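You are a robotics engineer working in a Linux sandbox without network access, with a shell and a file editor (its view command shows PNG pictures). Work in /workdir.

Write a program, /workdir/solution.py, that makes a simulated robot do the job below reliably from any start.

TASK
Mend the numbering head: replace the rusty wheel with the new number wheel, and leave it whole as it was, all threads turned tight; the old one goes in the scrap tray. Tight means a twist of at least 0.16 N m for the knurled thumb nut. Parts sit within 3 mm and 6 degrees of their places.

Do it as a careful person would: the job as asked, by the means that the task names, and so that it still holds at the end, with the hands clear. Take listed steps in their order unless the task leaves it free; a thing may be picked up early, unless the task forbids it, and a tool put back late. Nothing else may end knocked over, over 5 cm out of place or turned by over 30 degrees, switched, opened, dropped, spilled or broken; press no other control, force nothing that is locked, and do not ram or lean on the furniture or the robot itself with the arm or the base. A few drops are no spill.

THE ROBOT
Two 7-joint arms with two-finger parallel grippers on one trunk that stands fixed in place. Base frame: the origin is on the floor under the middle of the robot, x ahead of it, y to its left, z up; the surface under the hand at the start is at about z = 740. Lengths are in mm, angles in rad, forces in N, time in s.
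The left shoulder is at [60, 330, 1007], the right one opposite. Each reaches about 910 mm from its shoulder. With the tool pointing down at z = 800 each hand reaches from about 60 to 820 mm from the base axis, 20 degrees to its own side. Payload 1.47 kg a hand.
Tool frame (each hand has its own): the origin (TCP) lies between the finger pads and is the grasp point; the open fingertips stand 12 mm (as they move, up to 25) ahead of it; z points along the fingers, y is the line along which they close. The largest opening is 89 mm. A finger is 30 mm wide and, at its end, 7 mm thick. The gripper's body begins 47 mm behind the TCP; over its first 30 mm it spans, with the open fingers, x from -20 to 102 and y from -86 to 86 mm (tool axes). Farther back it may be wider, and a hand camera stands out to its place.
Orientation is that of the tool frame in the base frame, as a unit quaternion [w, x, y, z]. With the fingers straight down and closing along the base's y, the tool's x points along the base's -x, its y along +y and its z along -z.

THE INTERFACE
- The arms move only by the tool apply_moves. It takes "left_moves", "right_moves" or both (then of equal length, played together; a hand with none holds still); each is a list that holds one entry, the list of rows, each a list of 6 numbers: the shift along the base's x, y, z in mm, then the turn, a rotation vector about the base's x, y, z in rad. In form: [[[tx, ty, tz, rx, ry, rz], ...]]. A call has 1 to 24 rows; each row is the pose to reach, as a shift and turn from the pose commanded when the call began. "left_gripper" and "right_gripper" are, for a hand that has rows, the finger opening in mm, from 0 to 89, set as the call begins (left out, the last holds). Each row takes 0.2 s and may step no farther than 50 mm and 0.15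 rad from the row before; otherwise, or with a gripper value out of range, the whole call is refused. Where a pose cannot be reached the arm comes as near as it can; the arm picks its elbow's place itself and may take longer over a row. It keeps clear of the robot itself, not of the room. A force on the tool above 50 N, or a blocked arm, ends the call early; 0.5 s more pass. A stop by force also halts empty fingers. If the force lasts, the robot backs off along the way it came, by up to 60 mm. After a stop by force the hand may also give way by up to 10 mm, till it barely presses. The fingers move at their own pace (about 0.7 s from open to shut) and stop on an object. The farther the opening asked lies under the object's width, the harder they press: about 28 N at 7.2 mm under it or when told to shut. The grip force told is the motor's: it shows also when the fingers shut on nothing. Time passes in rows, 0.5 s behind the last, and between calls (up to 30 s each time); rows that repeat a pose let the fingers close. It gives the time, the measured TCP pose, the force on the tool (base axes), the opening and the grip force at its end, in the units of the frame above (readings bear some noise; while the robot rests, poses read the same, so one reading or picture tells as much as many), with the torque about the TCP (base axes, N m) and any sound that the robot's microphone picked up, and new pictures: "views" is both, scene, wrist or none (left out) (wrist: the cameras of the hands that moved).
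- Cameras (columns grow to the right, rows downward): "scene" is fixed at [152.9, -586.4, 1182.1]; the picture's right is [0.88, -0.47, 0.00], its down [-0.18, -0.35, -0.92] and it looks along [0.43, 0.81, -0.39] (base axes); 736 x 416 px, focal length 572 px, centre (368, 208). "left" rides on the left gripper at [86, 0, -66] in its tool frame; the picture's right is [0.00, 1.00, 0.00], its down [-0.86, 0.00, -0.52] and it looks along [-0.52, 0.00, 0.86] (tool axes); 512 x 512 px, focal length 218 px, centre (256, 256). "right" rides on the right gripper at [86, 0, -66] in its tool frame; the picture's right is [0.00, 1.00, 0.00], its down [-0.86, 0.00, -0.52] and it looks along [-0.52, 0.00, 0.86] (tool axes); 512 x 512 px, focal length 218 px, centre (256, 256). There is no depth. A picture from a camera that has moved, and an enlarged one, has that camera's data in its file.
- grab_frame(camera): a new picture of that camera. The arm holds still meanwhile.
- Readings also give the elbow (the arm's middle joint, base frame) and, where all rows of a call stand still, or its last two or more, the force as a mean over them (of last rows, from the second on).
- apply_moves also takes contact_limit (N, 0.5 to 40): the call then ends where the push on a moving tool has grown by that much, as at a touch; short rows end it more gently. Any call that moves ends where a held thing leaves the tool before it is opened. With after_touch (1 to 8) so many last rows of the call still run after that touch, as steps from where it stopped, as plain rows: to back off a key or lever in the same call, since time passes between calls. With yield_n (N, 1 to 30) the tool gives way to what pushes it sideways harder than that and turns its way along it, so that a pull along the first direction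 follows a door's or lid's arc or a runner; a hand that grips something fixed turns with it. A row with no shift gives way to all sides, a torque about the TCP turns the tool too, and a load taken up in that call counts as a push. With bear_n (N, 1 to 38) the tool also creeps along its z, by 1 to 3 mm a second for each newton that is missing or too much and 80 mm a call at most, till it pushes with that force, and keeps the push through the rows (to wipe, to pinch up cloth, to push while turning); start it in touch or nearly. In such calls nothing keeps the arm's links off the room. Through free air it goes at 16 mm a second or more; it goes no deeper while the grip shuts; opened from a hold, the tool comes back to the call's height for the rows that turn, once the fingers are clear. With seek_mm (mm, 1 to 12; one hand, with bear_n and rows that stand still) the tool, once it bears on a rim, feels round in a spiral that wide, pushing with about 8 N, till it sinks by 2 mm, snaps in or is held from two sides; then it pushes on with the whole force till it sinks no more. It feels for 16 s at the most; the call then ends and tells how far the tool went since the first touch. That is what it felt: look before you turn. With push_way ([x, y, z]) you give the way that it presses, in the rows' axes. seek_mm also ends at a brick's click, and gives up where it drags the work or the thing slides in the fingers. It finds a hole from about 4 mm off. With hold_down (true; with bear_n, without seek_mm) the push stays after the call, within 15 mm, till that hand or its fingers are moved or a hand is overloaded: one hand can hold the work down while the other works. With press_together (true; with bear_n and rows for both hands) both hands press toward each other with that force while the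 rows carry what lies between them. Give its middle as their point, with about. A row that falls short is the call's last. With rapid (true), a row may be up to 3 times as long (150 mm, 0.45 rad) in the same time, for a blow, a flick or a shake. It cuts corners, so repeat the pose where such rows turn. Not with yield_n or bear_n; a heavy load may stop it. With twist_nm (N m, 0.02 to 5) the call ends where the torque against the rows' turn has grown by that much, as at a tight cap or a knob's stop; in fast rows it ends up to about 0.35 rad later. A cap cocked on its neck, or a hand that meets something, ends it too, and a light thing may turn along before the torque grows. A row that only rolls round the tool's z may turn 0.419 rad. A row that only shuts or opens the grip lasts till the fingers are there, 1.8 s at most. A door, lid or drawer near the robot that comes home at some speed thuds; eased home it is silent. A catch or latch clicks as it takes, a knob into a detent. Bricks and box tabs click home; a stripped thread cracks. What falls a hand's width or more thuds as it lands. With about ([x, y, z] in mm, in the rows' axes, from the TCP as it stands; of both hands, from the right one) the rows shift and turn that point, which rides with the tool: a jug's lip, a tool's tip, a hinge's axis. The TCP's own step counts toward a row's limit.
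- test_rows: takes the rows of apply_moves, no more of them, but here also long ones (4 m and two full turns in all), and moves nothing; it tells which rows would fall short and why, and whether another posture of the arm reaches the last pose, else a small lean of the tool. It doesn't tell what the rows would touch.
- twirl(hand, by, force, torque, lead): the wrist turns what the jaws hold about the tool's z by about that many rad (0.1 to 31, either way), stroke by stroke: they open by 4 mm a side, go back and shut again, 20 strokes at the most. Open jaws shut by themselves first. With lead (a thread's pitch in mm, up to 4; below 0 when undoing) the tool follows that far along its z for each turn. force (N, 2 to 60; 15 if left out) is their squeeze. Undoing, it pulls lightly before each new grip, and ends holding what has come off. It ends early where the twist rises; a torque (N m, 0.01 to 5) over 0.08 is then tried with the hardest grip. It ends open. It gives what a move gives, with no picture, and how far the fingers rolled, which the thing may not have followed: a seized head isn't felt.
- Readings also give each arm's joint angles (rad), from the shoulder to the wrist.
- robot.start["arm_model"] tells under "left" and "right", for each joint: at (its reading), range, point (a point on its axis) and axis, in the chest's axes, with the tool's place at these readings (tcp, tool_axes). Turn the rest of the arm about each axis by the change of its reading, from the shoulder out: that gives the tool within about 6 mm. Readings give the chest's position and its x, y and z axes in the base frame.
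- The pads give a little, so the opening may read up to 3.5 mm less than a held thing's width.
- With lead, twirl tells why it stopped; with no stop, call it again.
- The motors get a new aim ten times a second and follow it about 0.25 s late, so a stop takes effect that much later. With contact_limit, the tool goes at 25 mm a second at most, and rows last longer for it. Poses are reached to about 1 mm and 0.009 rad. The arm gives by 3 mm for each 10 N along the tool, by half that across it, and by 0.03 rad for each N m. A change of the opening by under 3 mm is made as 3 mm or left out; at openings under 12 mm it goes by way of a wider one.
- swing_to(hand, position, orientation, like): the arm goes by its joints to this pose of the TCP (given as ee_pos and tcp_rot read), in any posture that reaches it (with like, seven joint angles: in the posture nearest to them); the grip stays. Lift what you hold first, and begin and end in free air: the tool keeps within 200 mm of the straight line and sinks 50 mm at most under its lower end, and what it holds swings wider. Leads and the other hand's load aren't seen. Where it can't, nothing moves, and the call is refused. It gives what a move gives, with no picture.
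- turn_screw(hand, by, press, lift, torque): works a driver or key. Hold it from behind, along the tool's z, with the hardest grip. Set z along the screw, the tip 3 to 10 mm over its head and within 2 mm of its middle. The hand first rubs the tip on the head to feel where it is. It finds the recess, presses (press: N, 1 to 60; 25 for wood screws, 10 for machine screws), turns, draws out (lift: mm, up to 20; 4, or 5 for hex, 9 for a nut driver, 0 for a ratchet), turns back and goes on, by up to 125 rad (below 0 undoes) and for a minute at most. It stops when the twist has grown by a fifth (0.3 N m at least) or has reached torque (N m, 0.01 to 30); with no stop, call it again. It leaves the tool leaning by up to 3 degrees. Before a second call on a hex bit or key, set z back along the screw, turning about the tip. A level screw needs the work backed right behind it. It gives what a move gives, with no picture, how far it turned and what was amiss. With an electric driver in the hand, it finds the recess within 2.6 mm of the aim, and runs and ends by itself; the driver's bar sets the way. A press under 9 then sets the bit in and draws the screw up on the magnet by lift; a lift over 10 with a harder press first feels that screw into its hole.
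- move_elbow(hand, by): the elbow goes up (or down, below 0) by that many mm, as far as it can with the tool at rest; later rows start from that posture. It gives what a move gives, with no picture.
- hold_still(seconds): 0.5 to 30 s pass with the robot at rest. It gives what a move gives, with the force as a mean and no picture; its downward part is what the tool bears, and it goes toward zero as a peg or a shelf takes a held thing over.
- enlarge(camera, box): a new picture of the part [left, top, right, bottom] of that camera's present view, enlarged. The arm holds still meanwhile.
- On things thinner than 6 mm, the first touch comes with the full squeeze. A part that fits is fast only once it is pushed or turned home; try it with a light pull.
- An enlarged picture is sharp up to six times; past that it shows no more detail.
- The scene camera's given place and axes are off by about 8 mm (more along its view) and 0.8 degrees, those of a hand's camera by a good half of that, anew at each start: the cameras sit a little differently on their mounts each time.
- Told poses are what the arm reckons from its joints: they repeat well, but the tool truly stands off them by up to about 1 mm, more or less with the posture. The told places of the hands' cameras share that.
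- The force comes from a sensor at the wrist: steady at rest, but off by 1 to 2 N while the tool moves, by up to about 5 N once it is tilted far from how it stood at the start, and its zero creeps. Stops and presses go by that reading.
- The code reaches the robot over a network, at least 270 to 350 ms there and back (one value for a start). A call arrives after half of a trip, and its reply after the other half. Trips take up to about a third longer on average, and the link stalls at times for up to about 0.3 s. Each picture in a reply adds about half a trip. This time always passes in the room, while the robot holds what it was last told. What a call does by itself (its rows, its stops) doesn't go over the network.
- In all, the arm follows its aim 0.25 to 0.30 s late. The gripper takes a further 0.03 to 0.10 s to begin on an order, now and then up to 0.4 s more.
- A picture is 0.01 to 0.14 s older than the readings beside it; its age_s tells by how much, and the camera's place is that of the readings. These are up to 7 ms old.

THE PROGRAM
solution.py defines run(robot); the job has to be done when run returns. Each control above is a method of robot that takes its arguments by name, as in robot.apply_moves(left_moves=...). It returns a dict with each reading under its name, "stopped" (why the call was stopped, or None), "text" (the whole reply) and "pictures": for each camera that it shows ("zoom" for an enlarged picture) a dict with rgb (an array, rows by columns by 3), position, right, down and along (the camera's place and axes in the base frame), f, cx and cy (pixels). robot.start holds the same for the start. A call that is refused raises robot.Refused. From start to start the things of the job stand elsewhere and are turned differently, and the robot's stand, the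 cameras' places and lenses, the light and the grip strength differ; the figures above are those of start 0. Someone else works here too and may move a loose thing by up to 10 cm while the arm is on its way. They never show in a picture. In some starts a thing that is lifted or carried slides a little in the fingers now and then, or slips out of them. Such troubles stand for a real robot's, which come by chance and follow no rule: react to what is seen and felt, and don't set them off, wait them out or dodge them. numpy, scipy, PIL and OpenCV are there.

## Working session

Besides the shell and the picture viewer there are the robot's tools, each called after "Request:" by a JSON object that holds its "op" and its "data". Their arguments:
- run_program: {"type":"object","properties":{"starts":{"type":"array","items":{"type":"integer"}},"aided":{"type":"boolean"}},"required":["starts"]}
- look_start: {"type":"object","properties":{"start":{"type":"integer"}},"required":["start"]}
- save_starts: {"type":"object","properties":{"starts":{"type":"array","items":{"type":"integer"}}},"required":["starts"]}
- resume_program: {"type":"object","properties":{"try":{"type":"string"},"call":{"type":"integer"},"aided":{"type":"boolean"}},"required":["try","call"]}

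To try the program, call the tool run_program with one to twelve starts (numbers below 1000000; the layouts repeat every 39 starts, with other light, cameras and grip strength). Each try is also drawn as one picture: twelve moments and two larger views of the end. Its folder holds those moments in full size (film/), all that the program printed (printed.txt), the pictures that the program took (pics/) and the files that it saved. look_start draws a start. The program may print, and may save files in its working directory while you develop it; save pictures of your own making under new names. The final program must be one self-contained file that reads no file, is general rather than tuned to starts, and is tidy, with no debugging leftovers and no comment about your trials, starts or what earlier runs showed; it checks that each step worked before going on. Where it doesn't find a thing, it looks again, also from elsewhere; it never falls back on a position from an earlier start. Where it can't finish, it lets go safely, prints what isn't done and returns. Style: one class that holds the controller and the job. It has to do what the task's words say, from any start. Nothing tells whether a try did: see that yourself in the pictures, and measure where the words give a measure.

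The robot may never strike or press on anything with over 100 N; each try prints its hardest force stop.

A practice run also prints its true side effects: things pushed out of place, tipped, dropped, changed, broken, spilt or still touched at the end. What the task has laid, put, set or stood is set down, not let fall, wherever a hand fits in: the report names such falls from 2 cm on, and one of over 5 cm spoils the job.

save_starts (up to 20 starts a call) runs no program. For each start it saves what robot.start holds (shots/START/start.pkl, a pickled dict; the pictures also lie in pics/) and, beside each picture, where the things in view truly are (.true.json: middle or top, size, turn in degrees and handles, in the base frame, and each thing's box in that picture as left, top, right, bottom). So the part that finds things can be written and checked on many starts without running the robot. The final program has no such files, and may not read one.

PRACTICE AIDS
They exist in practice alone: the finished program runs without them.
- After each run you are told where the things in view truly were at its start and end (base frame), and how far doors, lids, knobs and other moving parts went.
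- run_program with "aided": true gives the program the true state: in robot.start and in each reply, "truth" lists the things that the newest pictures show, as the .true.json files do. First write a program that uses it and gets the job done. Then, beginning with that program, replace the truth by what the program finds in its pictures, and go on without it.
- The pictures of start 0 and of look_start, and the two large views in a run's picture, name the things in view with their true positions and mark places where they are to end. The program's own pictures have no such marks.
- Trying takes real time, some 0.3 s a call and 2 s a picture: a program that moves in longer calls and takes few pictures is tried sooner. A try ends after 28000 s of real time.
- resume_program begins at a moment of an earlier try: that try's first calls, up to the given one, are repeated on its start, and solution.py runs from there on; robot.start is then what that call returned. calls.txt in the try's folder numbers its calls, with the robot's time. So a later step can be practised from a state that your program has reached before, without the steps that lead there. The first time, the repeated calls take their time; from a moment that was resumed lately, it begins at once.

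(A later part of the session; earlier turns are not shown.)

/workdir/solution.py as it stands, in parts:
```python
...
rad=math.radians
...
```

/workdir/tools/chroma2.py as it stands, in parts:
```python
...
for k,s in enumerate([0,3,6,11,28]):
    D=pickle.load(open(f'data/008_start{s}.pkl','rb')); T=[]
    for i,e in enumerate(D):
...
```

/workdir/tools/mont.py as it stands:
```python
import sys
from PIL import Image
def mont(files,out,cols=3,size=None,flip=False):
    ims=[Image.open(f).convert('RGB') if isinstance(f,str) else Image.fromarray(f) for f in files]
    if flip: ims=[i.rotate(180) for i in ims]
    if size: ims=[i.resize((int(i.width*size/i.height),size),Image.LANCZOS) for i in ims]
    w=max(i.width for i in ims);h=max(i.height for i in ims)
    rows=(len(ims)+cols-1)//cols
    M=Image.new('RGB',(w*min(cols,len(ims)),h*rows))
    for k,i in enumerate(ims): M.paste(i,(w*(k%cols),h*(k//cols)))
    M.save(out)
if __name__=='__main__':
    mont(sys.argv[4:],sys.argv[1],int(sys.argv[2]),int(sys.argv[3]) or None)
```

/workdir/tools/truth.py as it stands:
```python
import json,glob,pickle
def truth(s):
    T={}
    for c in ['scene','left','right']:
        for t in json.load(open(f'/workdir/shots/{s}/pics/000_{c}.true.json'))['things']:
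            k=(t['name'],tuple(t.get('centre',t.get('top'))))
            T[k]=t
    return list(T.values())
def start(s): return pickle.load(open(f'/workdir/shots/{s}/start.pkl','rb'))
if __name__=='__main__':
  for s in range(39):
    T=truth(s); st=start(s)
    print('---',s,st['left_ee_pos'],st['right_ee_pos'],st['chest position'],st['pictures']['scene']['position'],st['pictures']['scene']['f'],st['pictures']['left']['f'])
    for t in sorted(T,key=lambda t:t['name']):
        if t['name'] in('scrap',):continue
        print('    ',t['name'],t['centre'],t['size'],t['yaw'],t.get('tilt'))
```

```bash
cd /workdir && cat > src/see.py <<'EOF'
"""Mends the numbering head: swaps its rusty wheel for the new one and tightens the nut.

Poses are 4 x 4 matrices in the base frame, with their z axis up.  The origin of the head and of
each part lies on the shaft's axis at the thing's foot; x points from the head's front, where the
wheels show 0, to its guide post.  The origin of a hand is its TCP; the fingers close along y and
the camera rides on the -x side.  Lengths are in mm and angles in rad.
"""
import math
from itertools import product
from types import SimpleNamespace as Record

import cv2
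import numpy as np
from numpy.linalg import inv, norm
from scipy.spatial.transform import Rotation

# Heights in the head, above the table.
BASE_TOP = 25.0
STACK_FOOT = 32.0
PLATE_FOOT = 92.0
NUT_FOOT = 100.5
SHAFT_TIP = 112.0
NUT_TOP = 117.5
WHEELS = 5
WHEEL_HEIGHT = 12.0
DIGIT_ANGLE = math.tau / 10
THREAD_LEAD = 1.25 / math.tau
TRAY_FLOOR = 4.0

# The digits 0 to 9 as they lie on a wheel's rim: 12 rows of 16 bits each.
GLYPHS = (
@GLYPHS@)


# ---------------------------------------------------------------- poses

def pose(place=(0, 0, 0), yaw=0.0, tilt=(0, 0, 0)):
    """The pose that is turned by yaw, then tilted by a rotation vector, then put at place."""
    matrix = np.eye(4)
    matrix[:3, :3] = (Rotation.from_rotvec(tilt) * Rotation.from_rotvec([0, 0, yaw])).as_matrix()
    matrix[:3, 3] = place
    return matrix


def yaw_of(at):
    return math.atan2(at[1, 0] - at[0, 1], at[0, 0] + at[1, 1])


def tilt_of(at):
    return Rotation.from_matrix((at @ pose(yaw=-yaw_of(at)))[:3, :3]).as_rotvec()


def wrap(angle, period=math.tau):
    return (angle + period / 2) % period - period / 2


def carry(at, points):
    return np.asarray(points, float) @ at[:3, :3].T + at[:3, 3]


def raised(at, by):
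    return pose((0, 0, by)) @ at


def at_height(at, z):
    return raised(at, z - at[2, 3])


def apart(a, b):
    """The distance between two poses as seen from above."""
    return norm(a[:2, 3] - b[:2, 3])


# ---------------------------------------------------------------- shapes
# An edge model lists, for an eye in the thing's own frame, points on the edges that it sees.
# A row holds the point, the edge's direction, and 1 where the edge is told by its blue alone.

def ring_edge(radius, z, count, x=0.0):
    angle = (np.arange(count) + 0.5) * math.tau / count
    cos, sin, zero = np.cos(angle), np.sin(angle), np.zeros(count)
    return np.c_[x + radius * cos, radius * sin, zero + z, -sin, cos, zero, zero]


def line_edge(a, b, count, blue=0):
    share = np.linspace(0.1, 0.9, count)[:, None]
    return np.c_[a + (b - a) * share, np.tile([*(b - a) / norm(b - a), blue], (count, 1))]


def block_edges(eye, box, foot, fillet, blue=0):
    """The outline of a rounded block; without a foot, only of the sides that face away."""
    front, back, half, top = np.add(box, [fillet, -fillet, -fillet, -fillet])
    corners = np.array([[front, -half, 0], [back, -half, 0], [back, half, 0], [front, half, 0]])
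    edges = []
    for a, b in zip(corners, np.roll(corners, -1, axis=0)):
        outward = np.cross(b - a, [0, 0, 1])
        facing = (eye - a) @ outward > 0
        if facing and foot is None:
            continue
        lift = np.array([0, 0, foot + fillet if facing else top])
        bulge = np.cross(b - a, eye - a - lift)
        bulge *= np.sign(bulge @ outward) * fillet / norm(bulge)
        edges.append(line_edge(a + lift + bulge, b + lift + bulge, 22, blue))
    return np.vstack(edges)


def wheel_edges(eye):
    corners = [np.array([21.25 * math.cos(k * DIGIT_ANGLE), 21.25 * math.sin(k * DIGIT_ANGLE), 9])
               for k in range(11)]
    rim = [line_edge(a, b, 8) for a, b in zip(corners, corners[1:])]
    return np.vstack(rim + [ring_edge(4.28, WHEEL_HEIGHT, 32)])


def plate_edges(eye):
    return np.vstack([block_edges(eye, PLATE.box, 0, 0.55), ring_edge(4.65, 8, 24),
                      ring_edge(3.67, 8, 20, x=36.6)])


def nut_edges(eye):
    return np.vstack([ring_edge(14.25, 17, 83), ring_edge(4.29, 17, 40)])


def stand_edges(eye):
    """The base and the black foot on it, less what the stack may hide."""
    edges = np.vstack([block_edges(eye, STAND.box, None, 5.6, blue=1),
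                       block_edges(eye, (-26.3, 47.6, 26, 31.3), BASE_TOP, 0.8)])
    for z in np.arange(STACK_FOOT, NUT_FOOT, 6.0):
        share = (z - edges[:, 2:3]) / (eye[2] - edges[:, 2:3])
        x, y = (edges[:, :2] + (eye[:2] - edges[:, :2]) * share).T
        edges = edges[(np.hypot(x, y) > 23) & (np.hypot(x - 31, y) > 10)]
    return edges


def head_edges(eye):
    return np.vstack([stand_edges(eye), nut_edges(eye) + [0, 0, NUT_FOOT, 0, 0, 0, 0]])


def ramp(value, low, high):
    return np.clip((value - low) / (high - low), 0, 1)


def steel(red, blue):
    return ramp(np.hypot(red - 0.1, blue - 0.055), 0.09, 0.04)


# A kind of thing: its box (front, back, half width, top), whether it is round, the turns that are
# tried for it, its edge model, and how well a tint (red and blue, against the table's) suits it.
WHEEL = Record(box=(-21, 21, 21, WHEEL_HEIGHT), round=True, turns=np.arange(3) * DIGIT_ANGLE / 3,
               edges=wheel_edges, colour=steel, width=40.4, grip_height=25.5)
RUSTY = Record(**{**vars(WHEEL),
                  "colour": lambda red, blue: ramp(red, 0.35, 0.5) * ramp(-blue, 0.1, 0.22)})
PLATE = Record(box=(-18, 48, 18, 8), round=False, turns=(0, math.pi), edges=plate_edges,
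               colour=steel, width=36.0, grip_height=25.5)
NUT = Record(box=(-14.5, 14.5, 14.5, 17), round=True, turns=(0,), edges=nut_edges,
             colour=lambda red, blue: ramp(-blue - red, 0.15, 0.35), width=28.4, grip_height=29.0)
STAND = Record(box=(-47.5, 62.5, 70, BASE_TOP), round=False, turns=(0, math.pi),
               edges=stand_edges, colour=lambda red, blue: ramp(blue - red, 0.12, 0.22))
HEAD = Record(**{**vars(STAND), "edges": head_edges})
TRAY = Record(box=(-50, 50, 60, 22), round=False,
              colour=lambda red, blue: ramp(red + blue, 0.2, 0.32))


# ---------------------------------------------------------------- seeing

def make_view(picture, camera, tint):
    """A picture with the pose of its camera (x right, y down, z ahead) and the table's tint."""
    rgb = picture["rgb"].astype(np.float32)
    return Record(rgb=rgb, smooth=cv2.GaussianBlur(rgb, (0, 0), 1.0), camera=camera, tint=tint,
                  f=picture["f"], centre=np.array([picture["cx"], picture["cy"]]) - 0.5)


def told_camera(picture):
    axes = np.c_[picture["right"], picture["down"], picture["along"]]
    return pose(picture["position"], tilt=Rotation.from_matrix(axes).as_rotvec())


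def project(view, points):
    local = carry(inv(view.camera), points)
    return view.centre + view.f * local[..., :2] / np.maximum(local[..., 2:], 1)


def scale_at(view, point):
    """Pixels for each mm at a point."""
    return view.f / norm(point - view.camera[:3, 3])


def sample(image, pixels):
    pixels = np.clip(pixels, -9, 9999).astype(np.float32)
    return cv2.remap(image, pixels[..., 0], pixels[..., 1], cv2.INTER_LINEAR)


def plane(centre, halves, cell):
    """A level grid of points; its rows run along x and its columns along y."""
    x, y = np.meshgrid(*[np.arange(-half, half, cell) for half in halves], indexing="ij")
    return np.dstack([x, y, 0 * x]) + centre


def tints(view, points, blur):
    """Red and blue against green, and the brightness, at some points; blur is in mm."""
    middle = points.reshape(-1, 3).mean(axis=0)
    soft = cv2.GaussianBlur(view.rgb, (0, 0), max(0.7, blur * scale_at(view, middle)))
    red, green, blue = np.moveaxis(sample(soft, project(view, points)) + 6, -1, 0)
    return np.log(red / green) - view.tint[0], np.log(blue / green) - view.tint[1], green - 6


def blobs(view, kind, centre, half):
    """Rough poses, best first, where a patch has a kind's colour and outline."""
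    front, back, width, top = kind.box
    cell = max(width / 24, half / 220)
    points = plane(np.add(centre, [0, 0, 0.6 * top]), (half, half), cell)
    red, blue, light = tints(view, points, cell / 2)
    evidence = (kind.colour(red, blue) * (light > 3)).astype(np.float32)
    size = math.ceil((math.hypot((back - front) / 2, width) + 10) / cell)
    patch = plane(0, (size + 0.5, size + 0.5), 1) * cell + cell / 2
    yaws = [0.0] if kind.round else np.arange(36) * math.pi / 36
    scores = []
    for yaw in yaws:
        x, y, _ = np.moveaxis(abs(carry(pose(yaw=-yaw), patch)), -1, 0)
        out = np.hypot(x, y) - width if kind.round else np.maximum(x - (back - front) / 2, y - width)
        inside = ramp(out, cell, -cell)
        around = ramp(out, 10, 4) - inside
        scores.append(cv2.filter2D(evidence, -1, inside / inside.sum() - around / around.sum()))
    best, turn = np.max(scores, axis=0), np.argmax(scores, axis=0)
    found = []
    while len(found) < 5 and best.max() > 0.3:
        peak = np.unravel_index(best.argmax(), best.shape)
        found.append(pose(points[peak], yaws[turn[peak]])
                     @ pose((-(front + back) / 2, 0, -0.6 * top)))
        best[norm(points - points[peak], axis=2) < 1.8 * width] = 0
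    return found


def match_edges(view, edges, at, reach):
    """For each model point: the picture's nearest clear edge, its normal, and if there is one."""
    pixels = project(view, carry(at, edges[:, :3]))
    along = project(view, carry(at, edges[:, :3] + 0.1 * edges[:, 3:6])) - pixels
    along /= norm(along, axis=1, keepdims=True) + 1e-9
    normal = along[:, ::-1] * [1, -1]
    steps = np.arange(-reach - 2, reach + 3)
    across = pixels[:, None] + steps[:, None] * normal[:, None]
    profile = sum(sample(view.smooth, across + k * along[:, None]) for k in (-1.5, 0, 1.5)) / 3
    slope = (profile[:, 2:] - profile[:, :-2]) / 2
    slope = np.where(edges[:, 6:], abs(slope @ [-0.7, -1.0, 1.7]), norm(slope, axis=2))
    inner, steps = slope[:, 1:-1], steps[2:-2]
    peaks = (inner >= slope[:, 2:]) & (inner > slope[:, :-2])
    merit = peaks * np.sqrt(inner) * np.exp(-0.85 * (steps / reach) ** 2)
    row, k = np.arange(len(edges)), merit.argmax(axis=1)
    before, peak, after = slope[row, k], slope[row, k + 1], slope[row, k + 2]
    fine = np.clip((before - after) / np.minimum(2 * (before - 2 * peak + after), -1e-6), -0.5, 0.5)
    shown = (across.min(axis=(1, 2)) > 2) & (across.max(axis=(1, 2)) < len(view.rgb) - 3)
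    clear = (merit[row, k] > 0) & (peak > max(2.5, 2.2 * np.percentile(slope, 20)))
    return pixels + (steps[k] + fine)[:, None] * normal, normal, shown & clear, shown


def fit(view, kind, guess, slack):
    """Draws a guess onto the picture's edges; gives the pose and the share of edges that agree.

    slack tells how far the guess may be off: sideways, in height, in tilt and in yaw.
    """
    prior = np.diag(np.array(slack, float)[[0, 0, 1, 2, 2, 3]] ** -2)
    change, at = np.zeros(6), guess
    edges = kind.edges(carry(inv(at), view.camera[:3, 3]))
    for reach in (16, 12, 9, 7, 5, 4, 3, 3):
        target, normal, good, _ = match_edges(view, edges, at, reach)
        points = edges[:, :3]
        nudges = [0, *np.eye(3), *(np.cross(axis, points) for axis in np.eye(3))]
        moved = project(view, carry(at, [points + 1e-4 * nudge for nudge in nudges]))
        miss, *others = ((moved - target) * normal).sum(axis=2)[:, good] * 3 / reach
        slopes = (np.array(others) - miss) / 1e-4
        step = np.zeros(6)
        for _ in range(6):
            weighted = slopes / (1 + (miss + step @ slopes) ** 2) ** 2
            step = -np.linalg.solve(weighted @ slopes.T + prior, weighted @ miss + prior @ change)
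        change += step
        at = guess @ pose(change[:3], tilt=change[3:])
        if reach == 7:
            edges = kind.edges(carry(inv(at), view.camera[:3, 3]))
    target, _, good, shown = match_edges(view, edges, at, 6)
    miss = norm(project(view, carry(at, edges[:, :3])) - target, axis=1)
    agree = good & (miss < max(1.0, 0.3 * scale_at(view, at[:3, 3])))
    return at, agree.sum() / max(shown.sum(), 0.75 * len(edges))


def best_fit(view, kind, guesses, slack, enough=0.6):
    """The best fit from several guesses, or None where the thing isn't there."""
    best, quality = None, enough
    for guess in guesses:
        at, share = fit(view, kind, guess, slack)
        if share > quality:
            best, quality = at, share
    return best


def recognise(view, kind, near, within, slack):
    """The exact pose of a thing that stands at most that far from a pose, or None."""
    rough = blobs(view, kind, near[:3, 3], within + kind.box[1] + 25)
    for guess in sorted(rough, key=lambda at: apart(at, near)):
        if apart(guess, near) > within:
            break
        if kind is TRAY:
            return guess
        middle = pose(((kind.box[0] + kind.box[1]) / 2, 0, 0))
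        guesses = [guess @ middle @ pose(yaw=turn) @ inv(middle) for turn in kind.turns]
        found = best_fit(view, kind, guesses, slack)
        if found is not None:
            return found
    return None


def digit_face(view, wheel, k):
    """The brightness over the place of a wheel's digit k, at the size of a glyph."""
    y, z = np.meshgrid(np.linspace(-5.6, 5.6, 64), np.linspace(8.3, 0.7, 48))
    points = carry(wheel @ pose(yaw=math.pi + k * DIGIT_ANGLE), np.dstack([0 * y + 21, y, z]))
    face = sample(view.rgb, project(view, points)).mean(axis=2)
    face = np.minimum(face, np.percentile(face, 70))
    return cv2.resize(face, (16, 12), interpolation=cv2.INTER_AREA)


def read_wheel(view, wheel):
    """Turns a wheel's pose by whole digits till it tallies with those seen; None if unsure."""
    def pattern(image):
        image = cv2.GaussianBlur(np.float32(image), (0, 0), 0.6).ravel()
        return (image - image.mean()) / (norm(image - image.mean()) + 1e-6)

    glyphs = np.array([pattern(np.unpackbits(np.frombuffer(bytes.fromhex(glyph), np.uint8))
                               .reshape(12, 16)) for glyph in GLYPHS])
    eye = carry(inv(wheel), view.camera[:3, 3])
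    first = math.floor(math.atan2(-eye[1], -eye[0]) / DIGIT_ANGLE)
    votes = sum(np.roll(glyphs @ -pattern(digit_face(view, wheel, k)), -k)
                for k in (first, first + 1)) / 2
    second, best = np.sort(votes)[-2:]
    if best < 0.5 or best - second < 0.08:
        return None
    return wheel @ pose(yaw=-votes.argmax() * DIGIT_ANGLE)
EOF
cat > tools/build.py <<'EOF'
"""build.py dev|final [extra]: writes solution.py (and src/core.py, the final text)"""
import sys,os
R='/workdir/'
g=open(R+'src/glyphs.txt').read().split() if os.path.exists(R+'src/glyphs.txt') else ['00'*24]*10
core=open(R+'src/see.py').read().replace('@GLYPHS@',''.join(f'    "{x}",\n' for x in g))
if os.path.exists(R+'src/job.py'):
    head,job=open(R+'src/job.py').read().split('#SPLIT\n')
    core=core.replace('\n# The digits 0 to 9',head+'\n# The digits 0 to 9')+job
open(R+'src/core.py','w').write(core)
if len(sys.argv)>1:
    open(R+'solution.py','w').write(core+''.join(open(R+f'src/{x}.py').read() for x in sys.argv[1:] if x!='final'))
EOF
cat > tools/t1.py <<'EOF'
# survey test on the start pictures
import sys,time
sys.path[:0]=['tools','src']
from truth import *
from core import *
def tint(v):
    r,b,l=tints(v,plane([480,v.camera[1,3]*.5,740],(120,250),8),2); return np.median(r[l>20]),np.median(b[l>20])
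for s in range(39):
    st=start(s); T=truth(s); o=f'{s:2d}'
    for h in('left','right'):
        p=st['pictures'][h]; v=make_view(p,told_camera(p),(0,0)); v.tint=tint(v); o+=' |'
        for kind,n in((HEAD,'rusty wheel'),(TRAY,'scrap tray'),(WHEEL,'new number wheel')):
            t=[t for t in T if t['name']==n]; t0=time.time()
            B=blobs(v,kind,[600,0,740],700); dt=time.time()-t0
            if not t: o+=f' {n[0]}?{len(B)}'; continue
            c=np.array(t[0]['centre']); e=[norm(b[:2,3]-c[:2]) for b in B]; u=project(v,c*[1,1,0]+[0,0,750])
            if e and min(e)<40: k=np.argmin(e); o+=f' {n[0]}{k}/{len(B)}:{e[k]:.0f}'+('' if kind.round else f',{math.degrees(wrap(yaw_of(B[k])-math.radians(t[0]["yaw"]+90),math.pi)):.0f}')
            else: o+=f' {n[0]}MISS/{len(B)}@{u[0]:.0f},{u[1]:.0f}' if u.min()>0 and u.max()<512 else f' -{len(B)}'
    print(o)
EOF
python3 tools/build.py && time python3 tools/t1.py
```

```text
 0 | r0/2:10,-87 s0/1:12,-89 n0/5:21 | r0/2:4,3 s0/1:21,-89 n0/5:3
 1 | r0/3:22,85 s0/1:11,-88 n0/5:1 | r0/2:2,0 s0/1:23,-88 n0/5:6
 2 | r0/1:5,2 s0/1:6,0 n0/5:9 | r0/3:31,87 s0/1:17,-90 n0/5:7
 3 | r0/1:32,-76 s0/1:12,-89 -5 | r0/1:14,-1 s0/1:25,-89 n0/5:6
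 4 | r0/2:22,2 s0/1:13,88 n0/5:4 | r0/3:31,-83 s0/1:23,88 n0/5:11
 5 | r0/1:16,-90 s0/1:14,-86 n0/5:4 | r0/2:8,0 -1 n0/5:15
 6 | r0/2:20,-3 s0/1:8,0 n0/5:5 | r0/2:32,-88 s0/1:24,-90 n0/5:5
 7 | r0/2:36,-76 s0/1:19,89 n0/5:13 | r1/3:4,-1 s0/1:35,89 n0/5:7
 8 | r0/1:30,83 s0/1:8,2 n0/5:14 | r0/2:37,83 s0/1:16,87 n0/5:3
 9 | r0/3:32,88 s0/1:11,88 n0/5:9 | r0/2:3,3 s0/1:18,88 n0/5:2
10 | r1/2:18,-90 s0/1:18,-88 n0/5:7 | r0/2:2,0 s0/1:24,-88 n0/5:5
11 | r0/2:30,89 s?1 n0/5:10 | r0/1:24,89 s?1 n0/5:5
12 | r0/1:10,3 s0/1:3,0 n0/5:13 | r0/1:17,-2 s0/1:10,0 n0/5:11
13 | r0/1:13,-3 s0/1:4,-2 n0/5:5 | r0/2:34,-83 s0/1:17,88 n0/5:5
14 | r0/1:11,-3 s0/1:1,0 n0/5:15 | rMISS/2@319,299 s0/1:18,-90 n0/5:6
15 | r1/3:24,-5 s0/1:2,0 n0/5:8 | r0/2:38,80 s0/1:24,-90 n0/5:4
16 | r0/1:9,-2 s0/1:4,1 n0/5:9 | r1/2:34,83 s0/1:38,-89 n0/5:9
17 | r0/2:21,81 s0/1:4,1 n0/5:11 | r0/2:28,86 s0/1:26,86 n0/5:5
18 | r0/1:16,88 s0/1:13,-88 n0/5:6 | r0/1:2,3 s0/1:19,87 n0/5:3
19 | r0/2:22,-89 s0/1:11,-87 n0/5:3 | r0/2:9,1 s0/1:4,88 n0/5:7
20 | r0/2:16,-1 s0/1:6,-1 n0/5:16 | r1/2:9,-1 s0/1:16,89 n0/5:6
21 | r1/3:27,-90 s0/1:4,2 n0/5:3 | r1/2:34,-85 s0/1:23,-88 n0/5:1
22 | r1/2:6,3 s?1 n0/5:2 | r0/2:30,88 s?1 n0/5:4
23 | rMISS/3@185,290 s0/1:20,-88 n0/5:11 | r0/3:38,89 s0/1:10,87 n0/5:2
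24 | r1/3:17,-1 s0/1:4,-1 n0/5:8 | r0/3:18,-1 s0/1:17,89 n0/5:2
25 | r0/3:13,-2 s0/1:3,0 n0/5:8 | r0/3:25,88 s0/1:8,-85 n0/5:12
26 | r0/2:23,-89 s0/1:15,87 n1/5:12 | r1/2:32,-74 s0/1:39,-88 n0/5:7
27 | r0/1:5,0 s0/1:2,-2 n0/5:11 | r0/2:34,-85 s0/1:17,88 n0/5:2
28 | r0/2:1,2 s0/1:2,-1 n0/5:9 | rMISS/2@332,303 s0/1:10,-1 n0/5:7
29 | r1/2:16,-85 s0/1:1,1 n0/5:9 | r0/2:4,0 s0/1:17,-89 n0/5:2
30 | r0/1:13,-1 s0/1:4,1 n0/5:12 | r0/2:4,-1 s0/1:31,81 n0/5:2
31 | r0/2:22,80 s0/1:2,2 n0/5:5 | r0/2:32,75 sMISS/1@411,281 n0/5:7
32 | r0/3:18,-89 s0/1:7,1 n0/5:7 | r1/2:35,86 s0/1:12,-89 n0/5:10
33 | r0/2:14,-90 s0/1:15,88 n0/5:5 | r0/2:7,0 s0/1:18,-82 n0/5:5
34 | r0/2:28,1 s0/1:16,-90 n0/5:7 | r0/3:31,-89 s0/1:29,85 n0/5:2
35 | r1/2:24,-85 s0/1:21,-90 n0/5:12 | r0/3:2,0 s0/1:20,-90 n0/5:1
36 | r0/2:17,1 s0/1:1,1 nMISS/5@32,283 | r0/2:2,1 s0/1:20,-89 n0/5:7
37 | r0/2:33,-88 s0/1:9,-1 n0/5:16 | r0/2:21,82 s0/1:15,89 n0/5:6
38 | r1/3:20,3 s0/1:19,-89 n0/5:5 | r0/2:19,-2 s0/1:11,86 n0/5:5
real	0m57.471s
user	0m54.714s
sys	0m2.660s
```

```bash
cd /workdir && python3 - <<'EOF'
s=open('src/see.py').read()
s=s.replace("""    size = math.ceil((math.hypot((back - front) / 2, width) + 10) / cell)
""","""    gap, band = top / 4, width / 2
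    size = math.ceil(math.hypot((back - front) / 2 + gap + band, width + gap + band) / cell)
""").replace("""        around = ramp(out, 10, 4) - inside
""","""        around = ramp(out, gap - cell, gap + cell) * (out < gap + band)
""")
open('src/see.py','w').write(s)
s=open('tools/t1.py').read()
s=s.replace("    print(o)","    import re\n    if re.search(r'MISS|[rsn][1-9]/|,-?\\d\\d|:[2-9]\\d',o): print(o)")
open('tools/t1.py','w').write(s)
EOF
python3 tools/build.py && time python3 tools/t1.py
```

```text
 0 | r0/2:7,-2 s0/1:13,1 n0/5:21 | r0/2:4,3 s0/1:2,1 n0/5:3
 2 | r0/1:10,2 s0/1:2,0 n0/5:9 | r0/3:22,-3 s0/1:11,0 n0/5:7
 3 | r0/1:21,-1 s0/1:6,1 -5 | r0/2:15,-1 s0/1:10,1 n0/5:6
 4 | r0/2:22,2 s0/1:7,-2 n0/5:4 | r0/3:25,-3 s0/1:13,-2 n0/5:11
 6 | r0/2:20,-3 s0/1:8,0 n0/5:5 | r0/2:22,-3 s0/1:12,0 n0/5:5
15 | r1/3:8,-10 s0/1:2,0 n0/5:8 | r0/2:4,5 s0/1:4,0 n0/5:4
17 | r0/2:21,81 s0/1:4,1 n0/5:11 | r0/2:12,1 s0/1:7,1 n0/5:5
21 | r0/3:13,0 s0/1:4,2 n0/5:3 | r0/2:17,0 s0/1:23,-88 n0/5:1
23 | r0/3:28,-1 s0/1:12,2 n0/5:11 | r0/3:14,-1 s0/1:10,2 n0/5:2
26 | r0/2:6,1 s0/1:12,2 n2/5:12 | r0/2:8,1 s0/1:24,2 n0/5:7
27 | r0/1:10,0 s0/1:5,-2 n0/5:11 | r0/2:20,0 s0/1:6,-2 n0/5:2
28 | r0/2:8,-3 s0/1:2,-1 n0/5:9 | r0/2:26,-3 s0/1:16,-1 n0/5:7
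30 | r0/1:11,-1 s0/1:7,1 n0/5:12 | r0/2:9,-1 s0/1:33,-24 n0/5:2
31 | r0/3:6,0 s0/1:2,2 n0/5:5 | r0/2:12,0 s0/1:22,2 n0/5:7
33 | r0/2:1,0 s0/1:2,3 n0/5:5 | r0/2:10,0 s0/1:18,-82 n0/5:5
34 | r0/2:24,1 s0/1:12,0 n0/5:7 | r0/3:18,1 s0/1:12,0 n0/5:2
36 | r0/2:10,1 s0/1:1,1 nMISS/5@32,283 | r0/2:2,1 s0/1:1,1 n0/5:7
37 | r0/2:5,2 s0/1:8,-1 n0/5:16 | r0/2:21,2 s0/1:7,-1 n0/5:6
real	1m0.150s
user	0m57.511s
sys	0m2.698s
```

```bash
cd /workdir && cat > tools/t2.py <<'EOF'
import sys,time,pickle
sys.path[:0]=['tools','src']
import core
from core import *
from mont import mont
np.set_printoptions(suppress=True,linewidth=200,precision=2)
Q=[]; _fit=core.fit
def fit2(*a):
    r=_fit(*a); Q.append(r[1]); return r
core.fit=fit2
def qs():
    o=' '.join(f'{q:.2f}' for q in Q); Q.clear(); return o
def hp(e): q=e['quat']; return pose(e['pos'],tilt=(Rotation.from_quat([*q[1:],q[0]])*Rotation.from_quat([0,1,0,0])).as_rotvec())
def sh(T,ref=np.eye(4)):
    if T is None: return 'None'
    T=inv(ref)@T; return f'{T[:3,3]} y{math.degrees(yaw_of(T)):.1f} t{np.degrees(tilt_of(T))[:2].round(1)}'
def draw(v,items,sc=1):
    im=cv2.resize(v.rgb.astype(np.uint8),None,fx=sc,fy=sc,interpolation=cv2.INTER_CUBIC)
    for k,T in items:
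        if T is None: continue
        E=k if isinstance(k,np.ndarray) else k.edges(carry(inv(T),v.camera[:3,3]))
        for u in project(v,carry(T,E[:,:3])): cv2.circle(im,tuple(((u+.5)*sc*8-4).astype(int)),6,(255,0,255),-1,cv2.LINE_AA,3)
    return im[::-1,::-1].copy()
def load(s,verbose=False):
    D=pickle.load(open(f'data/008_start{s}.pkl','rb')); h=D[3]['hand']
    p=D[1 if h=='left' else 2]['pic']; v=make_view(p,told_camera(p),(0,0))
    r,b,l=tints(v,plane([480,v.camera[1,3]*.5,740],(120,250),8),2); tint=np.median(r[l>20]),np.median(b[l>20])
    t=[t for t in D[3]['truth'] if t['name']=='rusty wheel'][0]; H=pose([*t['centre'][:2],740],math.radians(t['yaw']+90)); shots=[]
    for i in (3,4,5,6):
        p=D[i]['pic']; v=make_view(p,told_camera(p),tint); T=recognise(v,HEAD,H,40,(10,10,.02,.1)); q=qs()
        if verbose: print(s,i,sh(T,H),q)
        if T is not None: shots.append((v.camera,T))
    C,T=shots[-1]; level=pose(tilt=C[:3,:3].T@-tilt_of(T)); A=[];B=[]
    for C,T in shots:
        top=carry(C@level@inv(C)@T,[0,0,NUT_TOP]); A.append(np.c_[-C[:3,:3],np.eye(3)[:,:2]]); B.append(top-[0,0,740+NUT_TOP])
    A=np.vstack(A);B=np.concatenate(B); x=np.linalg.lstsq(A,B)[0]; fix=pose(x[:3])@level; head=pose([*x[3:],740],yaw_of(T))
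    if verbose: print('  cal',x[:3],sh(head,H),(A@x-B))
    return D,lambda i:make_view(D[i]['pic'],told_camera(D[i]['pic'])@fix,tint),head
if __name__=='__main__':
    for s in (0,3,6,11,28): load(s,True)
EOF
time python3 tools/t2.py
```

```text
0 3 [-4.73 -3.78  4.66] y0.1 t[-0.5 -0. ] 1.00 0.36
0 4 [0.62 5.95 4.16] y0.1 t[ 0.4 -0.1] 0.96 0.26
0 5 [-4.72  2.8   4.49] y0.1 t[-0.1  0.1] 0.97 0.31
0 6 [-4.62 -3.06  4.94] y0.0 t[-0.5  0. ] 1.00 0.39
  cal [1.55 1.23 6.06] [-0.45  0.27  0.  ] y0.0 t[0. 0.] [-0.    0.17 -0.09  0.03 -0.06  0.41 -0.1   0.05  0.06  0.07 -0.16 -0.39]
3 3 [ 7.93  7.25 -1.55] y-0.0 t[ 0.3 -1.7] 0.47 0.91
3 4 [ 4.39 -6.39 -1.54] y0.4 t[ 0.1 -0.7] 0.29 0.92
3 5 [ 9.1   0.22 -1.65] y0.5 t[ 0.4 -0.4] 0.32 0.94
3 6 [ 8.28  7.15 -2.2 ] y-0.1 t[ 0.3 -1.6] 0.47 0.90
  cal [-5.73  2.05 -3.85] [0.54 0.04 0.  ] y-0.1 t[0. 0.] [ 1.02 -0.59  0.12  0.01 -0.24 -0.35 -0.23  0.33 -0.19 -0.8   0.5   0.42]
6 3 [ 6.16  4.72 -2.73] y-1.0 t[ 0.2 -0.1] 0.50 1.00
6 4 [ 1.34 -8.35 -2.95] y-0.9 t[ 0.1 -0.5] 0.33 0.92
6 5 [ 8.22 -3.38 -3.27] y-0.7 t[ 0.3 -0.4] 0.34 0.98
6 6 [10.23  5.08 -3.45] y-1.1 t[ 0.3 -1.8] 0.49 0.93
  cal [-4.7   1.5  -6.16] [-0.05 -1.03  0.  ] y-1.1 t[0. 0.] [ 1.3  -0.01 -0.06  0.02 -0.19 -0.29 -0.21  0.25  0.05 -1.12 -0.05  0.29]
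11 3 [ 2.43 -3.    1.89] y-0.6 t[-0.1 -1.8] 0.92 0.47
11 4 [3.38 0.5  2.65] y-0.8 t[ 0.2 -0.1] 0.98 0.38
11 5 [2.51 0.43 1.91] y-0.8 t[ 1.3 -0.4] 0.91 0.29
11 6 [ 2.84 -3.01  1.73] y-0.7 t[-0.2 -1.8] 0.93 0.43
  cal [2.29 5.04 2.19] [-0.15  0.06  0.  ] y-0.7 t[0. 0.] [-0.06  1.17  0.27 -0.22 -0.06 -0.7   0.36 -0.12  0.09 -0.09 -1.    0.34]
28 3 [ 9.4  -3.76 -9.52] y-0.2 t[-0.5 -0.6] 0.32 1.00
28 4 [ -7.51  -3.09 -10.29] y-0.2 t[0.3 0.2] 0.43 0.93
28 5 [  1.22  -8.9  -10.42] y-0.1 t[-0.4  0.1] 0.31 0.98
28 6 None 0.47 0.41
  cal [  2.29  -0.76 -12.68] [0.25 0.44 0.  ] y-0.1 t[0. 0.] [ 0.22 -0.06 -0.38  0.04 -0.23  0.14 -0.27  0.28  0.24]
real	0m1.964s
user	0m1.989s
sys	0m0.132s
```

```bash
cd /workdir && cat > /tmp/a.py <<'EOF'
import sys; sys.path[:0]=['tools','src']
from t2 import *
ims=[]
for s,i in((0,6),(3,6),(6,5),(11,3)):
    D,V,H=load(s); v=V(i); T=recognise(v,HEAD,H,40,(10,10,.02,.1)); print(qs(),sh(T,H)); ims.append(draw(v,[(HEAD,T)],2)[400:1000,100:900])
mont(ims,'view/a.png',2)
EOF
python3 /tmp/a.py
```

```text
1.00 0.42 [0.07 0.16 0.39] y-0.0 t[-0. -0.]
0.39 1.00 [-2.79 -0.02  0.19] y0.4 t[-0.   1.6]
0.27 0.98 [-0.95  3.5   0.02] y0.4 t[1.8 0.6]
1.00 0.44 [-4.53  0.11  0.37] y-0.1 t[0.  1.5]
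```

View /workdir/view/a.png

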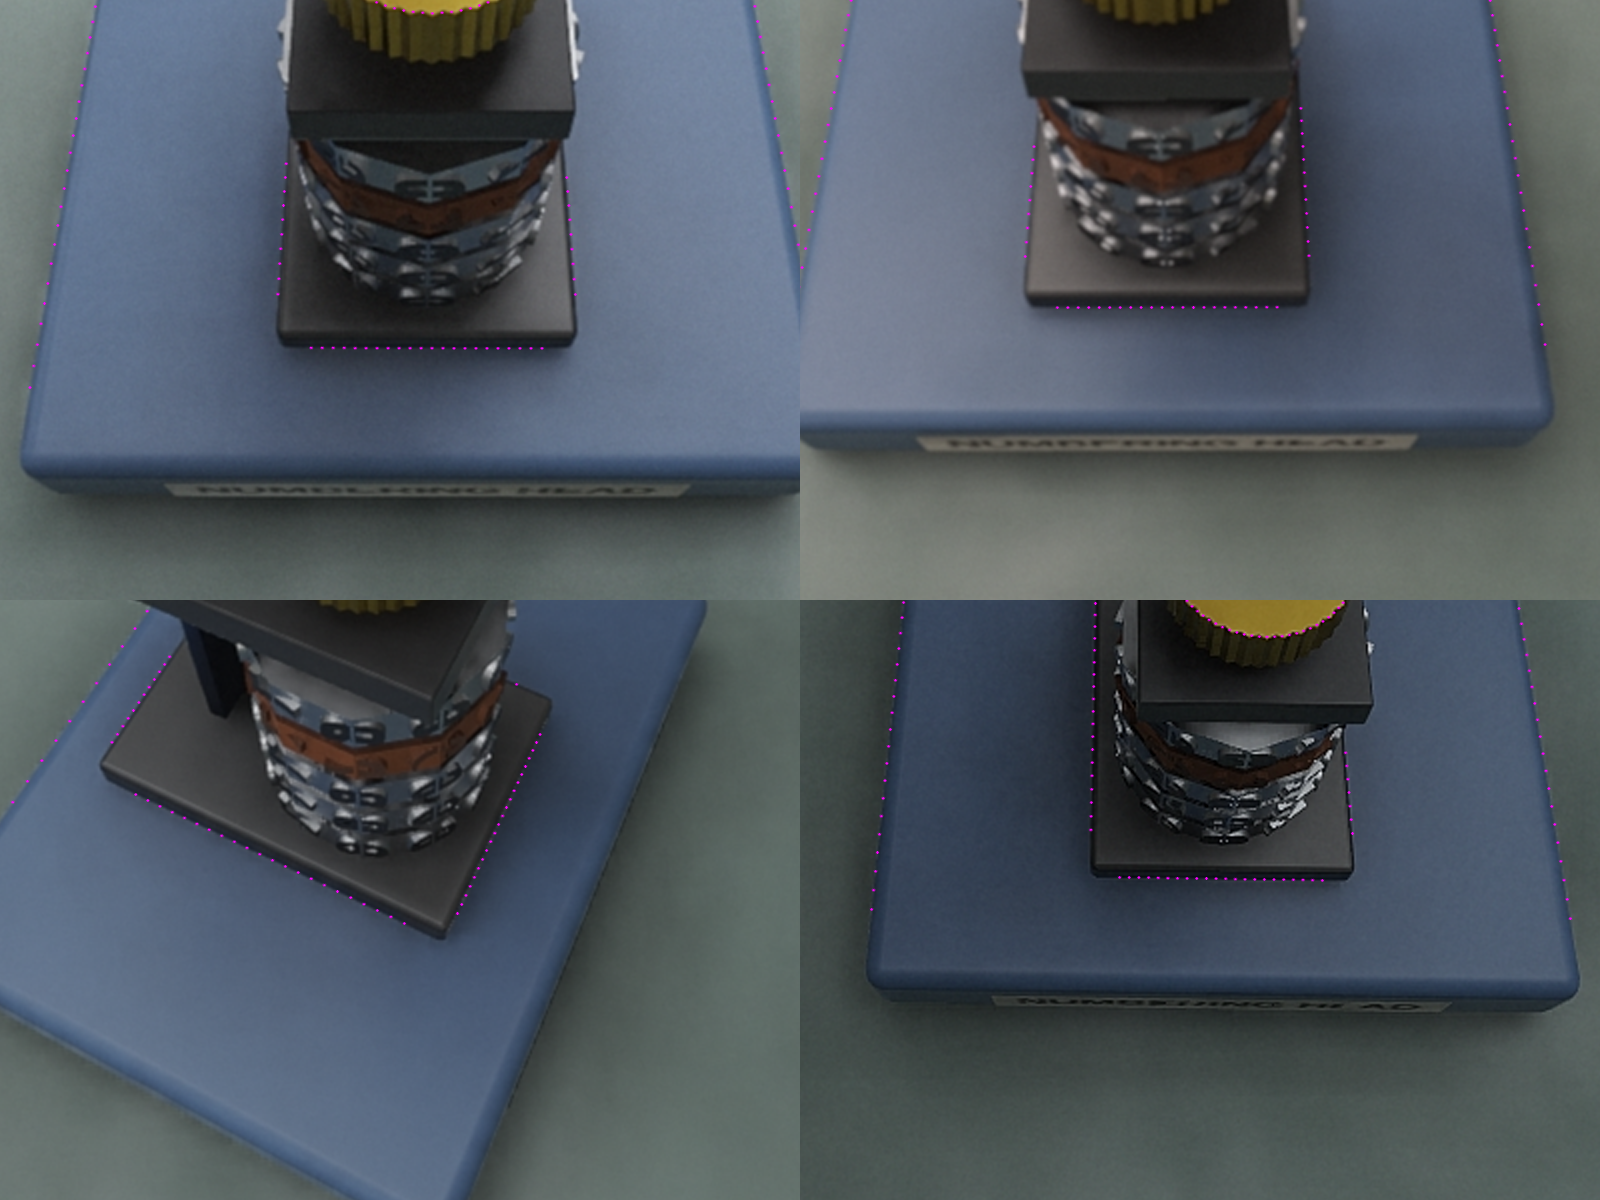

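```bash
cd /workdir && python3 - <<'EOF'
s=open('src/see.py').read()
s=s.replace("BASE_TOP, 0.8)])","BASE_TOP, 0.8, blue=1)])")
s=s.replace('''    """The best fit from several guesses, or None where the thing isn't there."""
    best, quality = None, enough
    for guess in guesses:
        at, share = fit(view, kind, guess, slack)
        if share > quality:
            best, quality = at, share
    return best
''','''    """The best fit from some guesses and from beside them, or None where the thing isn't there."""
    best, quality = None, enough
    shifts = np.diag([slack[0], slack[0], slack[1]]) * 0.8
    for shift in (np.zeros(3), *shifts, *-shifts):
        for guess in guesses:
            at, share = fit(view, kind, guess @ pose(shift), slack)
            if share > quality:
                best, quality = at, share
        if quality > 0.93:
            break
    return best
''')
s=s.replace("""STAND = Record(box=(-47.5, 62.5, 70, BASE_TOP), round=False, turns=(0, math.pi),""","""STAND = Record(box=(-47.5, 62.5, 70, BASE_TOP), round=False, turns=np.arange(4) * math.pi / 2,""")
open('src/see.py','w').write(s)
s=open('tools/t2.py').read()
s=s.replace("o=' '.join(f'{q:.2f}' for q in Q);","o=f'n{len(Q)} best {max(Q+[0]):.2f} wrong {max([q for q in Q if q<max(Q)-.1]+[0]):.2f}';")
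open('tools/t2.py','w').write(s)
EOF
python3 tools/build.py; time python3 tools/t2.py
cat > tools/t3.py <<'EOF'
import sys; sys.path[:0]=['tools','src']
from t2 import *
def tr(e,name,maxd=25):
    t=[t for t in e['truth'] if t['name']==name and np.hypot(*(np.array(t['centre'])-e['pos'])[:2])<maxd]
    if not t: return None
    t=max(t,key=lambda t:t['centre'][2]); T=pose(np.array(t['centre'])-[0,0,t['size'][2]/2],math.radians(t['yaw']+90))
    return T@pose((-15,0,0)) if 'plate' in name else T
N={'new':(WHEEL,'new number wheel'),'wheel':(WHEEL,'number wheel'),'plate':(PLATE,'end plate'),'nut':(NUT,'knurled thumb nut'),'rusty':(RUSTY,'rusty wheel')}
if __name__=='__main__':
  mode=sys.argv[1]
  for s in (0,3,6,11,28):
    D,V,H=load(s)
    for i,e in enumerate(D):
        w=e['tag'].split()
        if mode=='table' and w[0] in('far','table'):
            k,n=N[w[1]]; t=tr(e,n); T=recognise(V(i),k,at_height(hp(e),740),40,(4,1,.02,.2)); print(s,e['tag'],'ABSENT' if t is None else sh(T,t),qs())
        if mode=='held' and w[0]=='held':
            k,n=N[w[1]]; g=hp(e)@pose((-15 if k is PLATE else 0,0,-k.grip_height),0 if k is PLATE else DIGIT_ANGLE/2)
            T=best_fit(V(i),k,[g],(3,3,.06,.05),.3); print(s,e['tag'],e['open'],sh(T,g),qs())
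        if mode=='stand' and w[0]=='stand':
            T=best_fit(V(i),STAND,[H],(3,.7,.003,.03),.3); print(s,e['tag'],sh(T@pose((0,0,100)),H@pose((0,0,100))),qs())
        if mode=='on' and w[0]=='on':
            k,n=N[w[1]]; g=raised(H,dict(plate=92,wheel=80,rusty=68,new=68)[w[1]]); t=tr(e,n)
            T=best_fit(V(i),k,[g@pose(yaw=a) for a in k.turns[:3 if k.round else 1]],(1,2,.02,.2),.3); print(s,e['tag'],sh(T,g),'truth',sh(t,g)[:26],qs())
EOF
python3 tools/t3.py table
```

```text
0 3 [-4.25 -3.75  4.22] y0.1 t[-0.5 -0.1] n28 best 0.90 wrong 0.65
0 4 [0.49 5.82 4.05] y0.0 t[ 0.4 -0.1] n28 best 0.92 wrong 0.40
0 5 [-4.69  2.46  4.2 ] y0.1 t[-0.1  0.2] n4 best 0.95 wrong 0.31
0 6 [-4.24 -3.06  4.73] y0.0 t[-0.5 -0.1] n4 best 0.97 wrong 0.36
  cal [1.57 1.49 5.72] [-0.43  0.27  0.  ] y0.0 t[0. 0.] [ 0.02  0.16  0.12  0.04 -0.09  0.25 -0.14  0.08  0.08  0.08 -0.15 -0.45]
3 3 [ 4.71  7.32 -1.71] y0.4 t[ 0.3 -0.1] n4 best 0.96 wrong 0.45
3 4 [ 4.28 -7.3  -1.72] y0.3 t[-0.3 -0.6] n28 best 0.91 wrong 0.37
3 5 [ 9.3  -0.26 -2.21] y0.3 t[ 0.3 -0.4] n28 best 0.92 wrong 0.56
3 6 [ 4.81  7.09 -1.89] y0.4 t[ 0.3 -0. ] n4 best 1.00 wrong 0.39
  cal [-5.63 -2.21 -3.68] [0.76 0.15 0.  ] y0.4 t[0. 0.] [ 0.26 -0.13 -0.12 -0.04 -0.22 -0.19 -0.15  0.36  0.32 -0.07  0.   -0.01]
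6 3 [ 6.62  4.85 -3.27] y-0.9 t[ 0.3 -0.2] n4 best 1.00 wrong 0.51
6 4 [ 1.24 -8.96 -3.1 ] y-0.9 t[-0.2 -0.5] n28 best 0.90 wrong 0.39
6 5 [ 8.18 -3.59 -3.44] y-0.8 t[ 0.3 -0.4] n4 best 0.98 wrong 0.32
6 6 [ 6.41  5.11 -3.02] y-0.9 t[ 0.3 -0.1] n4 best 1.00 wrong 0.47
  cal [-4.43 -3.18 -5.91] [ 0.25 -0.8   0.  ] y-0.9 t[0. 0.] [ 0.09  0.22  0.1  -0.01 -0.05 -0.13 -0.03  0.08  0.23 -0.05 -0.25 -0.2 ]
11 3 [-0.59 -2.92  2.14] y-0.8 t[-0.1 -0.4] n4 best 0.94 wrong 0.45
11 4 [3.34 0.74 2.4 ] y-0.8 t[ 0.2 -0.2] n4 best 0.96 wrong 0.36
11 5 [ 2.45 -2.24  1.93] y-0.9 t[ 0.1 -0.4] n4 best 0.95 wrong 0.32
11 6 [-0.84 -2.89  2.28] y-0.8 t[-0.1 -0.3] n4 best 1.00 wrong 0.37
  cal [2.28 0.88 2.58] [-0.02 -0.07  0.  ] y-0.8 t[0. 0.] [-0.02  0.2   0.09 -0.08 -0.07 -0.24  0.17  0.03  0.25 -0.07 -0.16 -0.09]
28 3 [  9.85  -3.67 -10.05] y-0.1 t[-0.5 -0.6] n4 best 1.00 wrong 0.31
28 4 [ -7.53  -3.14 -10.33] y-0.2 t[0.2 0.2] n28 best 0.88 wrong 0.74
28 5 [  1.37  -8.96 -10.62] y-0.2 t[-0.4  0.1] n28 best 0.92 wrong 0.67
28 6 [  9.41  -3.03 -10.1 ] y-0.1 t[-0.5 -0.5] n20 best 1.00 wrong 0.46
  cal [  1.66  -0.25 -12.97] [0.19 0.59 0.  ] y-0.1 t[0. 0.] [ 0.26 -0.06 -0.01 -0.03 -0.25 -0.12 -0.18  0.38  0.08 -0.05 -0.08  0.05]
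0 far new [ 0.87 -0.8   0.69] y108.5 t[-0.2 -0.1] n3 best 0.96 wrong 0.00
0 table new [ 0.45 -0.63  0.35] y108.5 t[-0.2  0. ] n3 best 0.99 wrong 0.71
0 far wheel [-0.98  0.32  0.61] y-35.8 t[0.1 0.1] n3 best 0.95 wrong 0.00
0 table wheel [-0.61  0.36  0.35] y-35.8 t[0.1 0.1] n3 best 0.98 wrong 0.00
0 far plate [-0.63 -0.34  1.27] y0.1 t[-0.1  0.5] n2 best 0.96 wrong 0.67
0 table plate [-0.52 -0.36  0.59] y0.2 t[-0.2  0.2] n2 best 1.00 wrong 0.58
0 far nut [-0.43  0.33  0.37] y-83.0 t[-0.1 -0.1] n1 best 1.00 wrong 0.00
0 table nut [ 0.14 -0.02  0.27] y-83.0 t[-0.  0.] n1 best 0.94 wrong 0.00
3 far new [0.06 0.22 0.53] y72.3 t[-0.  0.] n3 best 0.95 wrong 0.00
3 table new ABSENT n0 best 0.00 wrong 0.00
3 far wheel [-0.3  -0.13  0.12] y36.3 t[0.1 0.2] n21 best 0.92 wrong 0.00
3 table wheel [ 0.03 -0.32 -0.41] y36.3 t[-0.1  0.1] n3 best 0.96 wrong 0.00
3 far plate [-0.61 -0.68 -0.58] y0.1 t[-0.4  0.3] n28 best 0.92 wrong 0.73
3 table plate [-0.32 -0.53 -1.06] y0.3 t[-0.3  0. ] n16 best 0.96 wrong 0.67
3 far nut [ 0.25  0.23 -0.05] y-150.0 t[ 0.  -0.1] n1 best 1.00 wrong 0.00
3 table nut [-0.14  0.51 -0.48] y-150.0 t[ 0.1 -0.4] n1 best 0.98 wrong 0.00
6 far new [ 0.51 -0.39  0.55] y143.8 t[-0.2 -0.1] n3 best 0.95 wrong 0.00
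6 table new [ 0.02 -0.26  0.38] y143.6 t[-0.1 -0.1] n3 best 0.97 wrong 0.00
6 far wheel [-0.47  0.23  0.61] y-0.7 t[0.1 0.1] n3 best 0.96 wrong 0.00
6 table wheel [-0.19  0.22  0.22] y-0.7 t[0.  0.1] n3 best 0.97 wrong 0.00
6 far plate [-0.31 -0.17  0.73] y-0.5 t[-0.1  0.5] n16 best 0.95 wrong 0.65
6 table plate [ 0.05  0.06 -0.02] y-0.5 t[-0.2  0.1] n16 best 1.00 wrong 0.67
6 far nut [0.21 0.68 0.59] y176.0 t[-0.  0.] n1 best 1.00 wrong 0.00
6 table nut [0.04 0.51 0.52] y176.0 t[ 0.1 -0.3] n1 best 1.00 wrong 0.00
11 far new [0.01 0.78 0.18] y-108.7 t[ 0.2 -0.1] n3 best 0.96 wrong 0.00
11 table new [0.01 0.63 0.07] y-108.8 t[-0.  -0.1] n3 best 0.97 wrong 0.00
11 far wheel [0.18 0.42 0.03] y-72.7 t[0. 0.] n21 best 0.93 wrong 0.52
11 table wheel [ 0.34  0.32 -0.13] y-72.7 t[ 0. -0.] n3 best 0.99 wrong 0.54
11 far plate [-0.28  0.4   0.54] y-0.4 t[0.2 0.2] n2 best 0.97 wrong 0.61
11 table plate [-0.29  0.35  0.14] y-0.4 t[0.1 0.1] n2 best 1.00 wrong 0.67
11 far nut [0.36 0.18 0.11] y-77.0 t[ 0.  -0.1] n1 best 1.00 wrong 0.00
11 table nut [-0.29 -0.01  1.15] y-77.0 t[-0.   0.3] n1 best 0.97 wrong 0.00
28 far new [-0.56 -0.36  0.45] y-36.6 t[-0.1 -0. ] n3 best 0.96 wrong 0.00
28 table new [-0.22 -0.53 -0.04] y-36.5 t[-0.1  0.1] n3 best 0.96 wrong 0.00
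28 far wheel [-0.09  0.48  0.21] y35.7 t[0.2 0.3] n3 best 0.96 wrong 0.00
28 table wheel ABSENT n0 best 0.00 wrong 0.00
28 far plate [-0.01 -0.33  0.8 ] y-0.2 t[-0.2  0.5] n2 best 0.96 wrong 0.65
28 table plate [ 0.45 -0.43 -0.05] y-0.3 t[-0.1  0.2] n16 best 0.99 wrong 0.69
28 far nut [ 0.01 -0.02  0.46] y44.0 t[ 0.  -0.1] n1 best 1.00 wrong 0.00
28 table nut [0.08 0.05 0.39] y44.0 t[-0.2  0.3] n1 best 1.00 wrong 0.00
real	0m4.747s
user	0m4.672s
sys	0m0.140s
```

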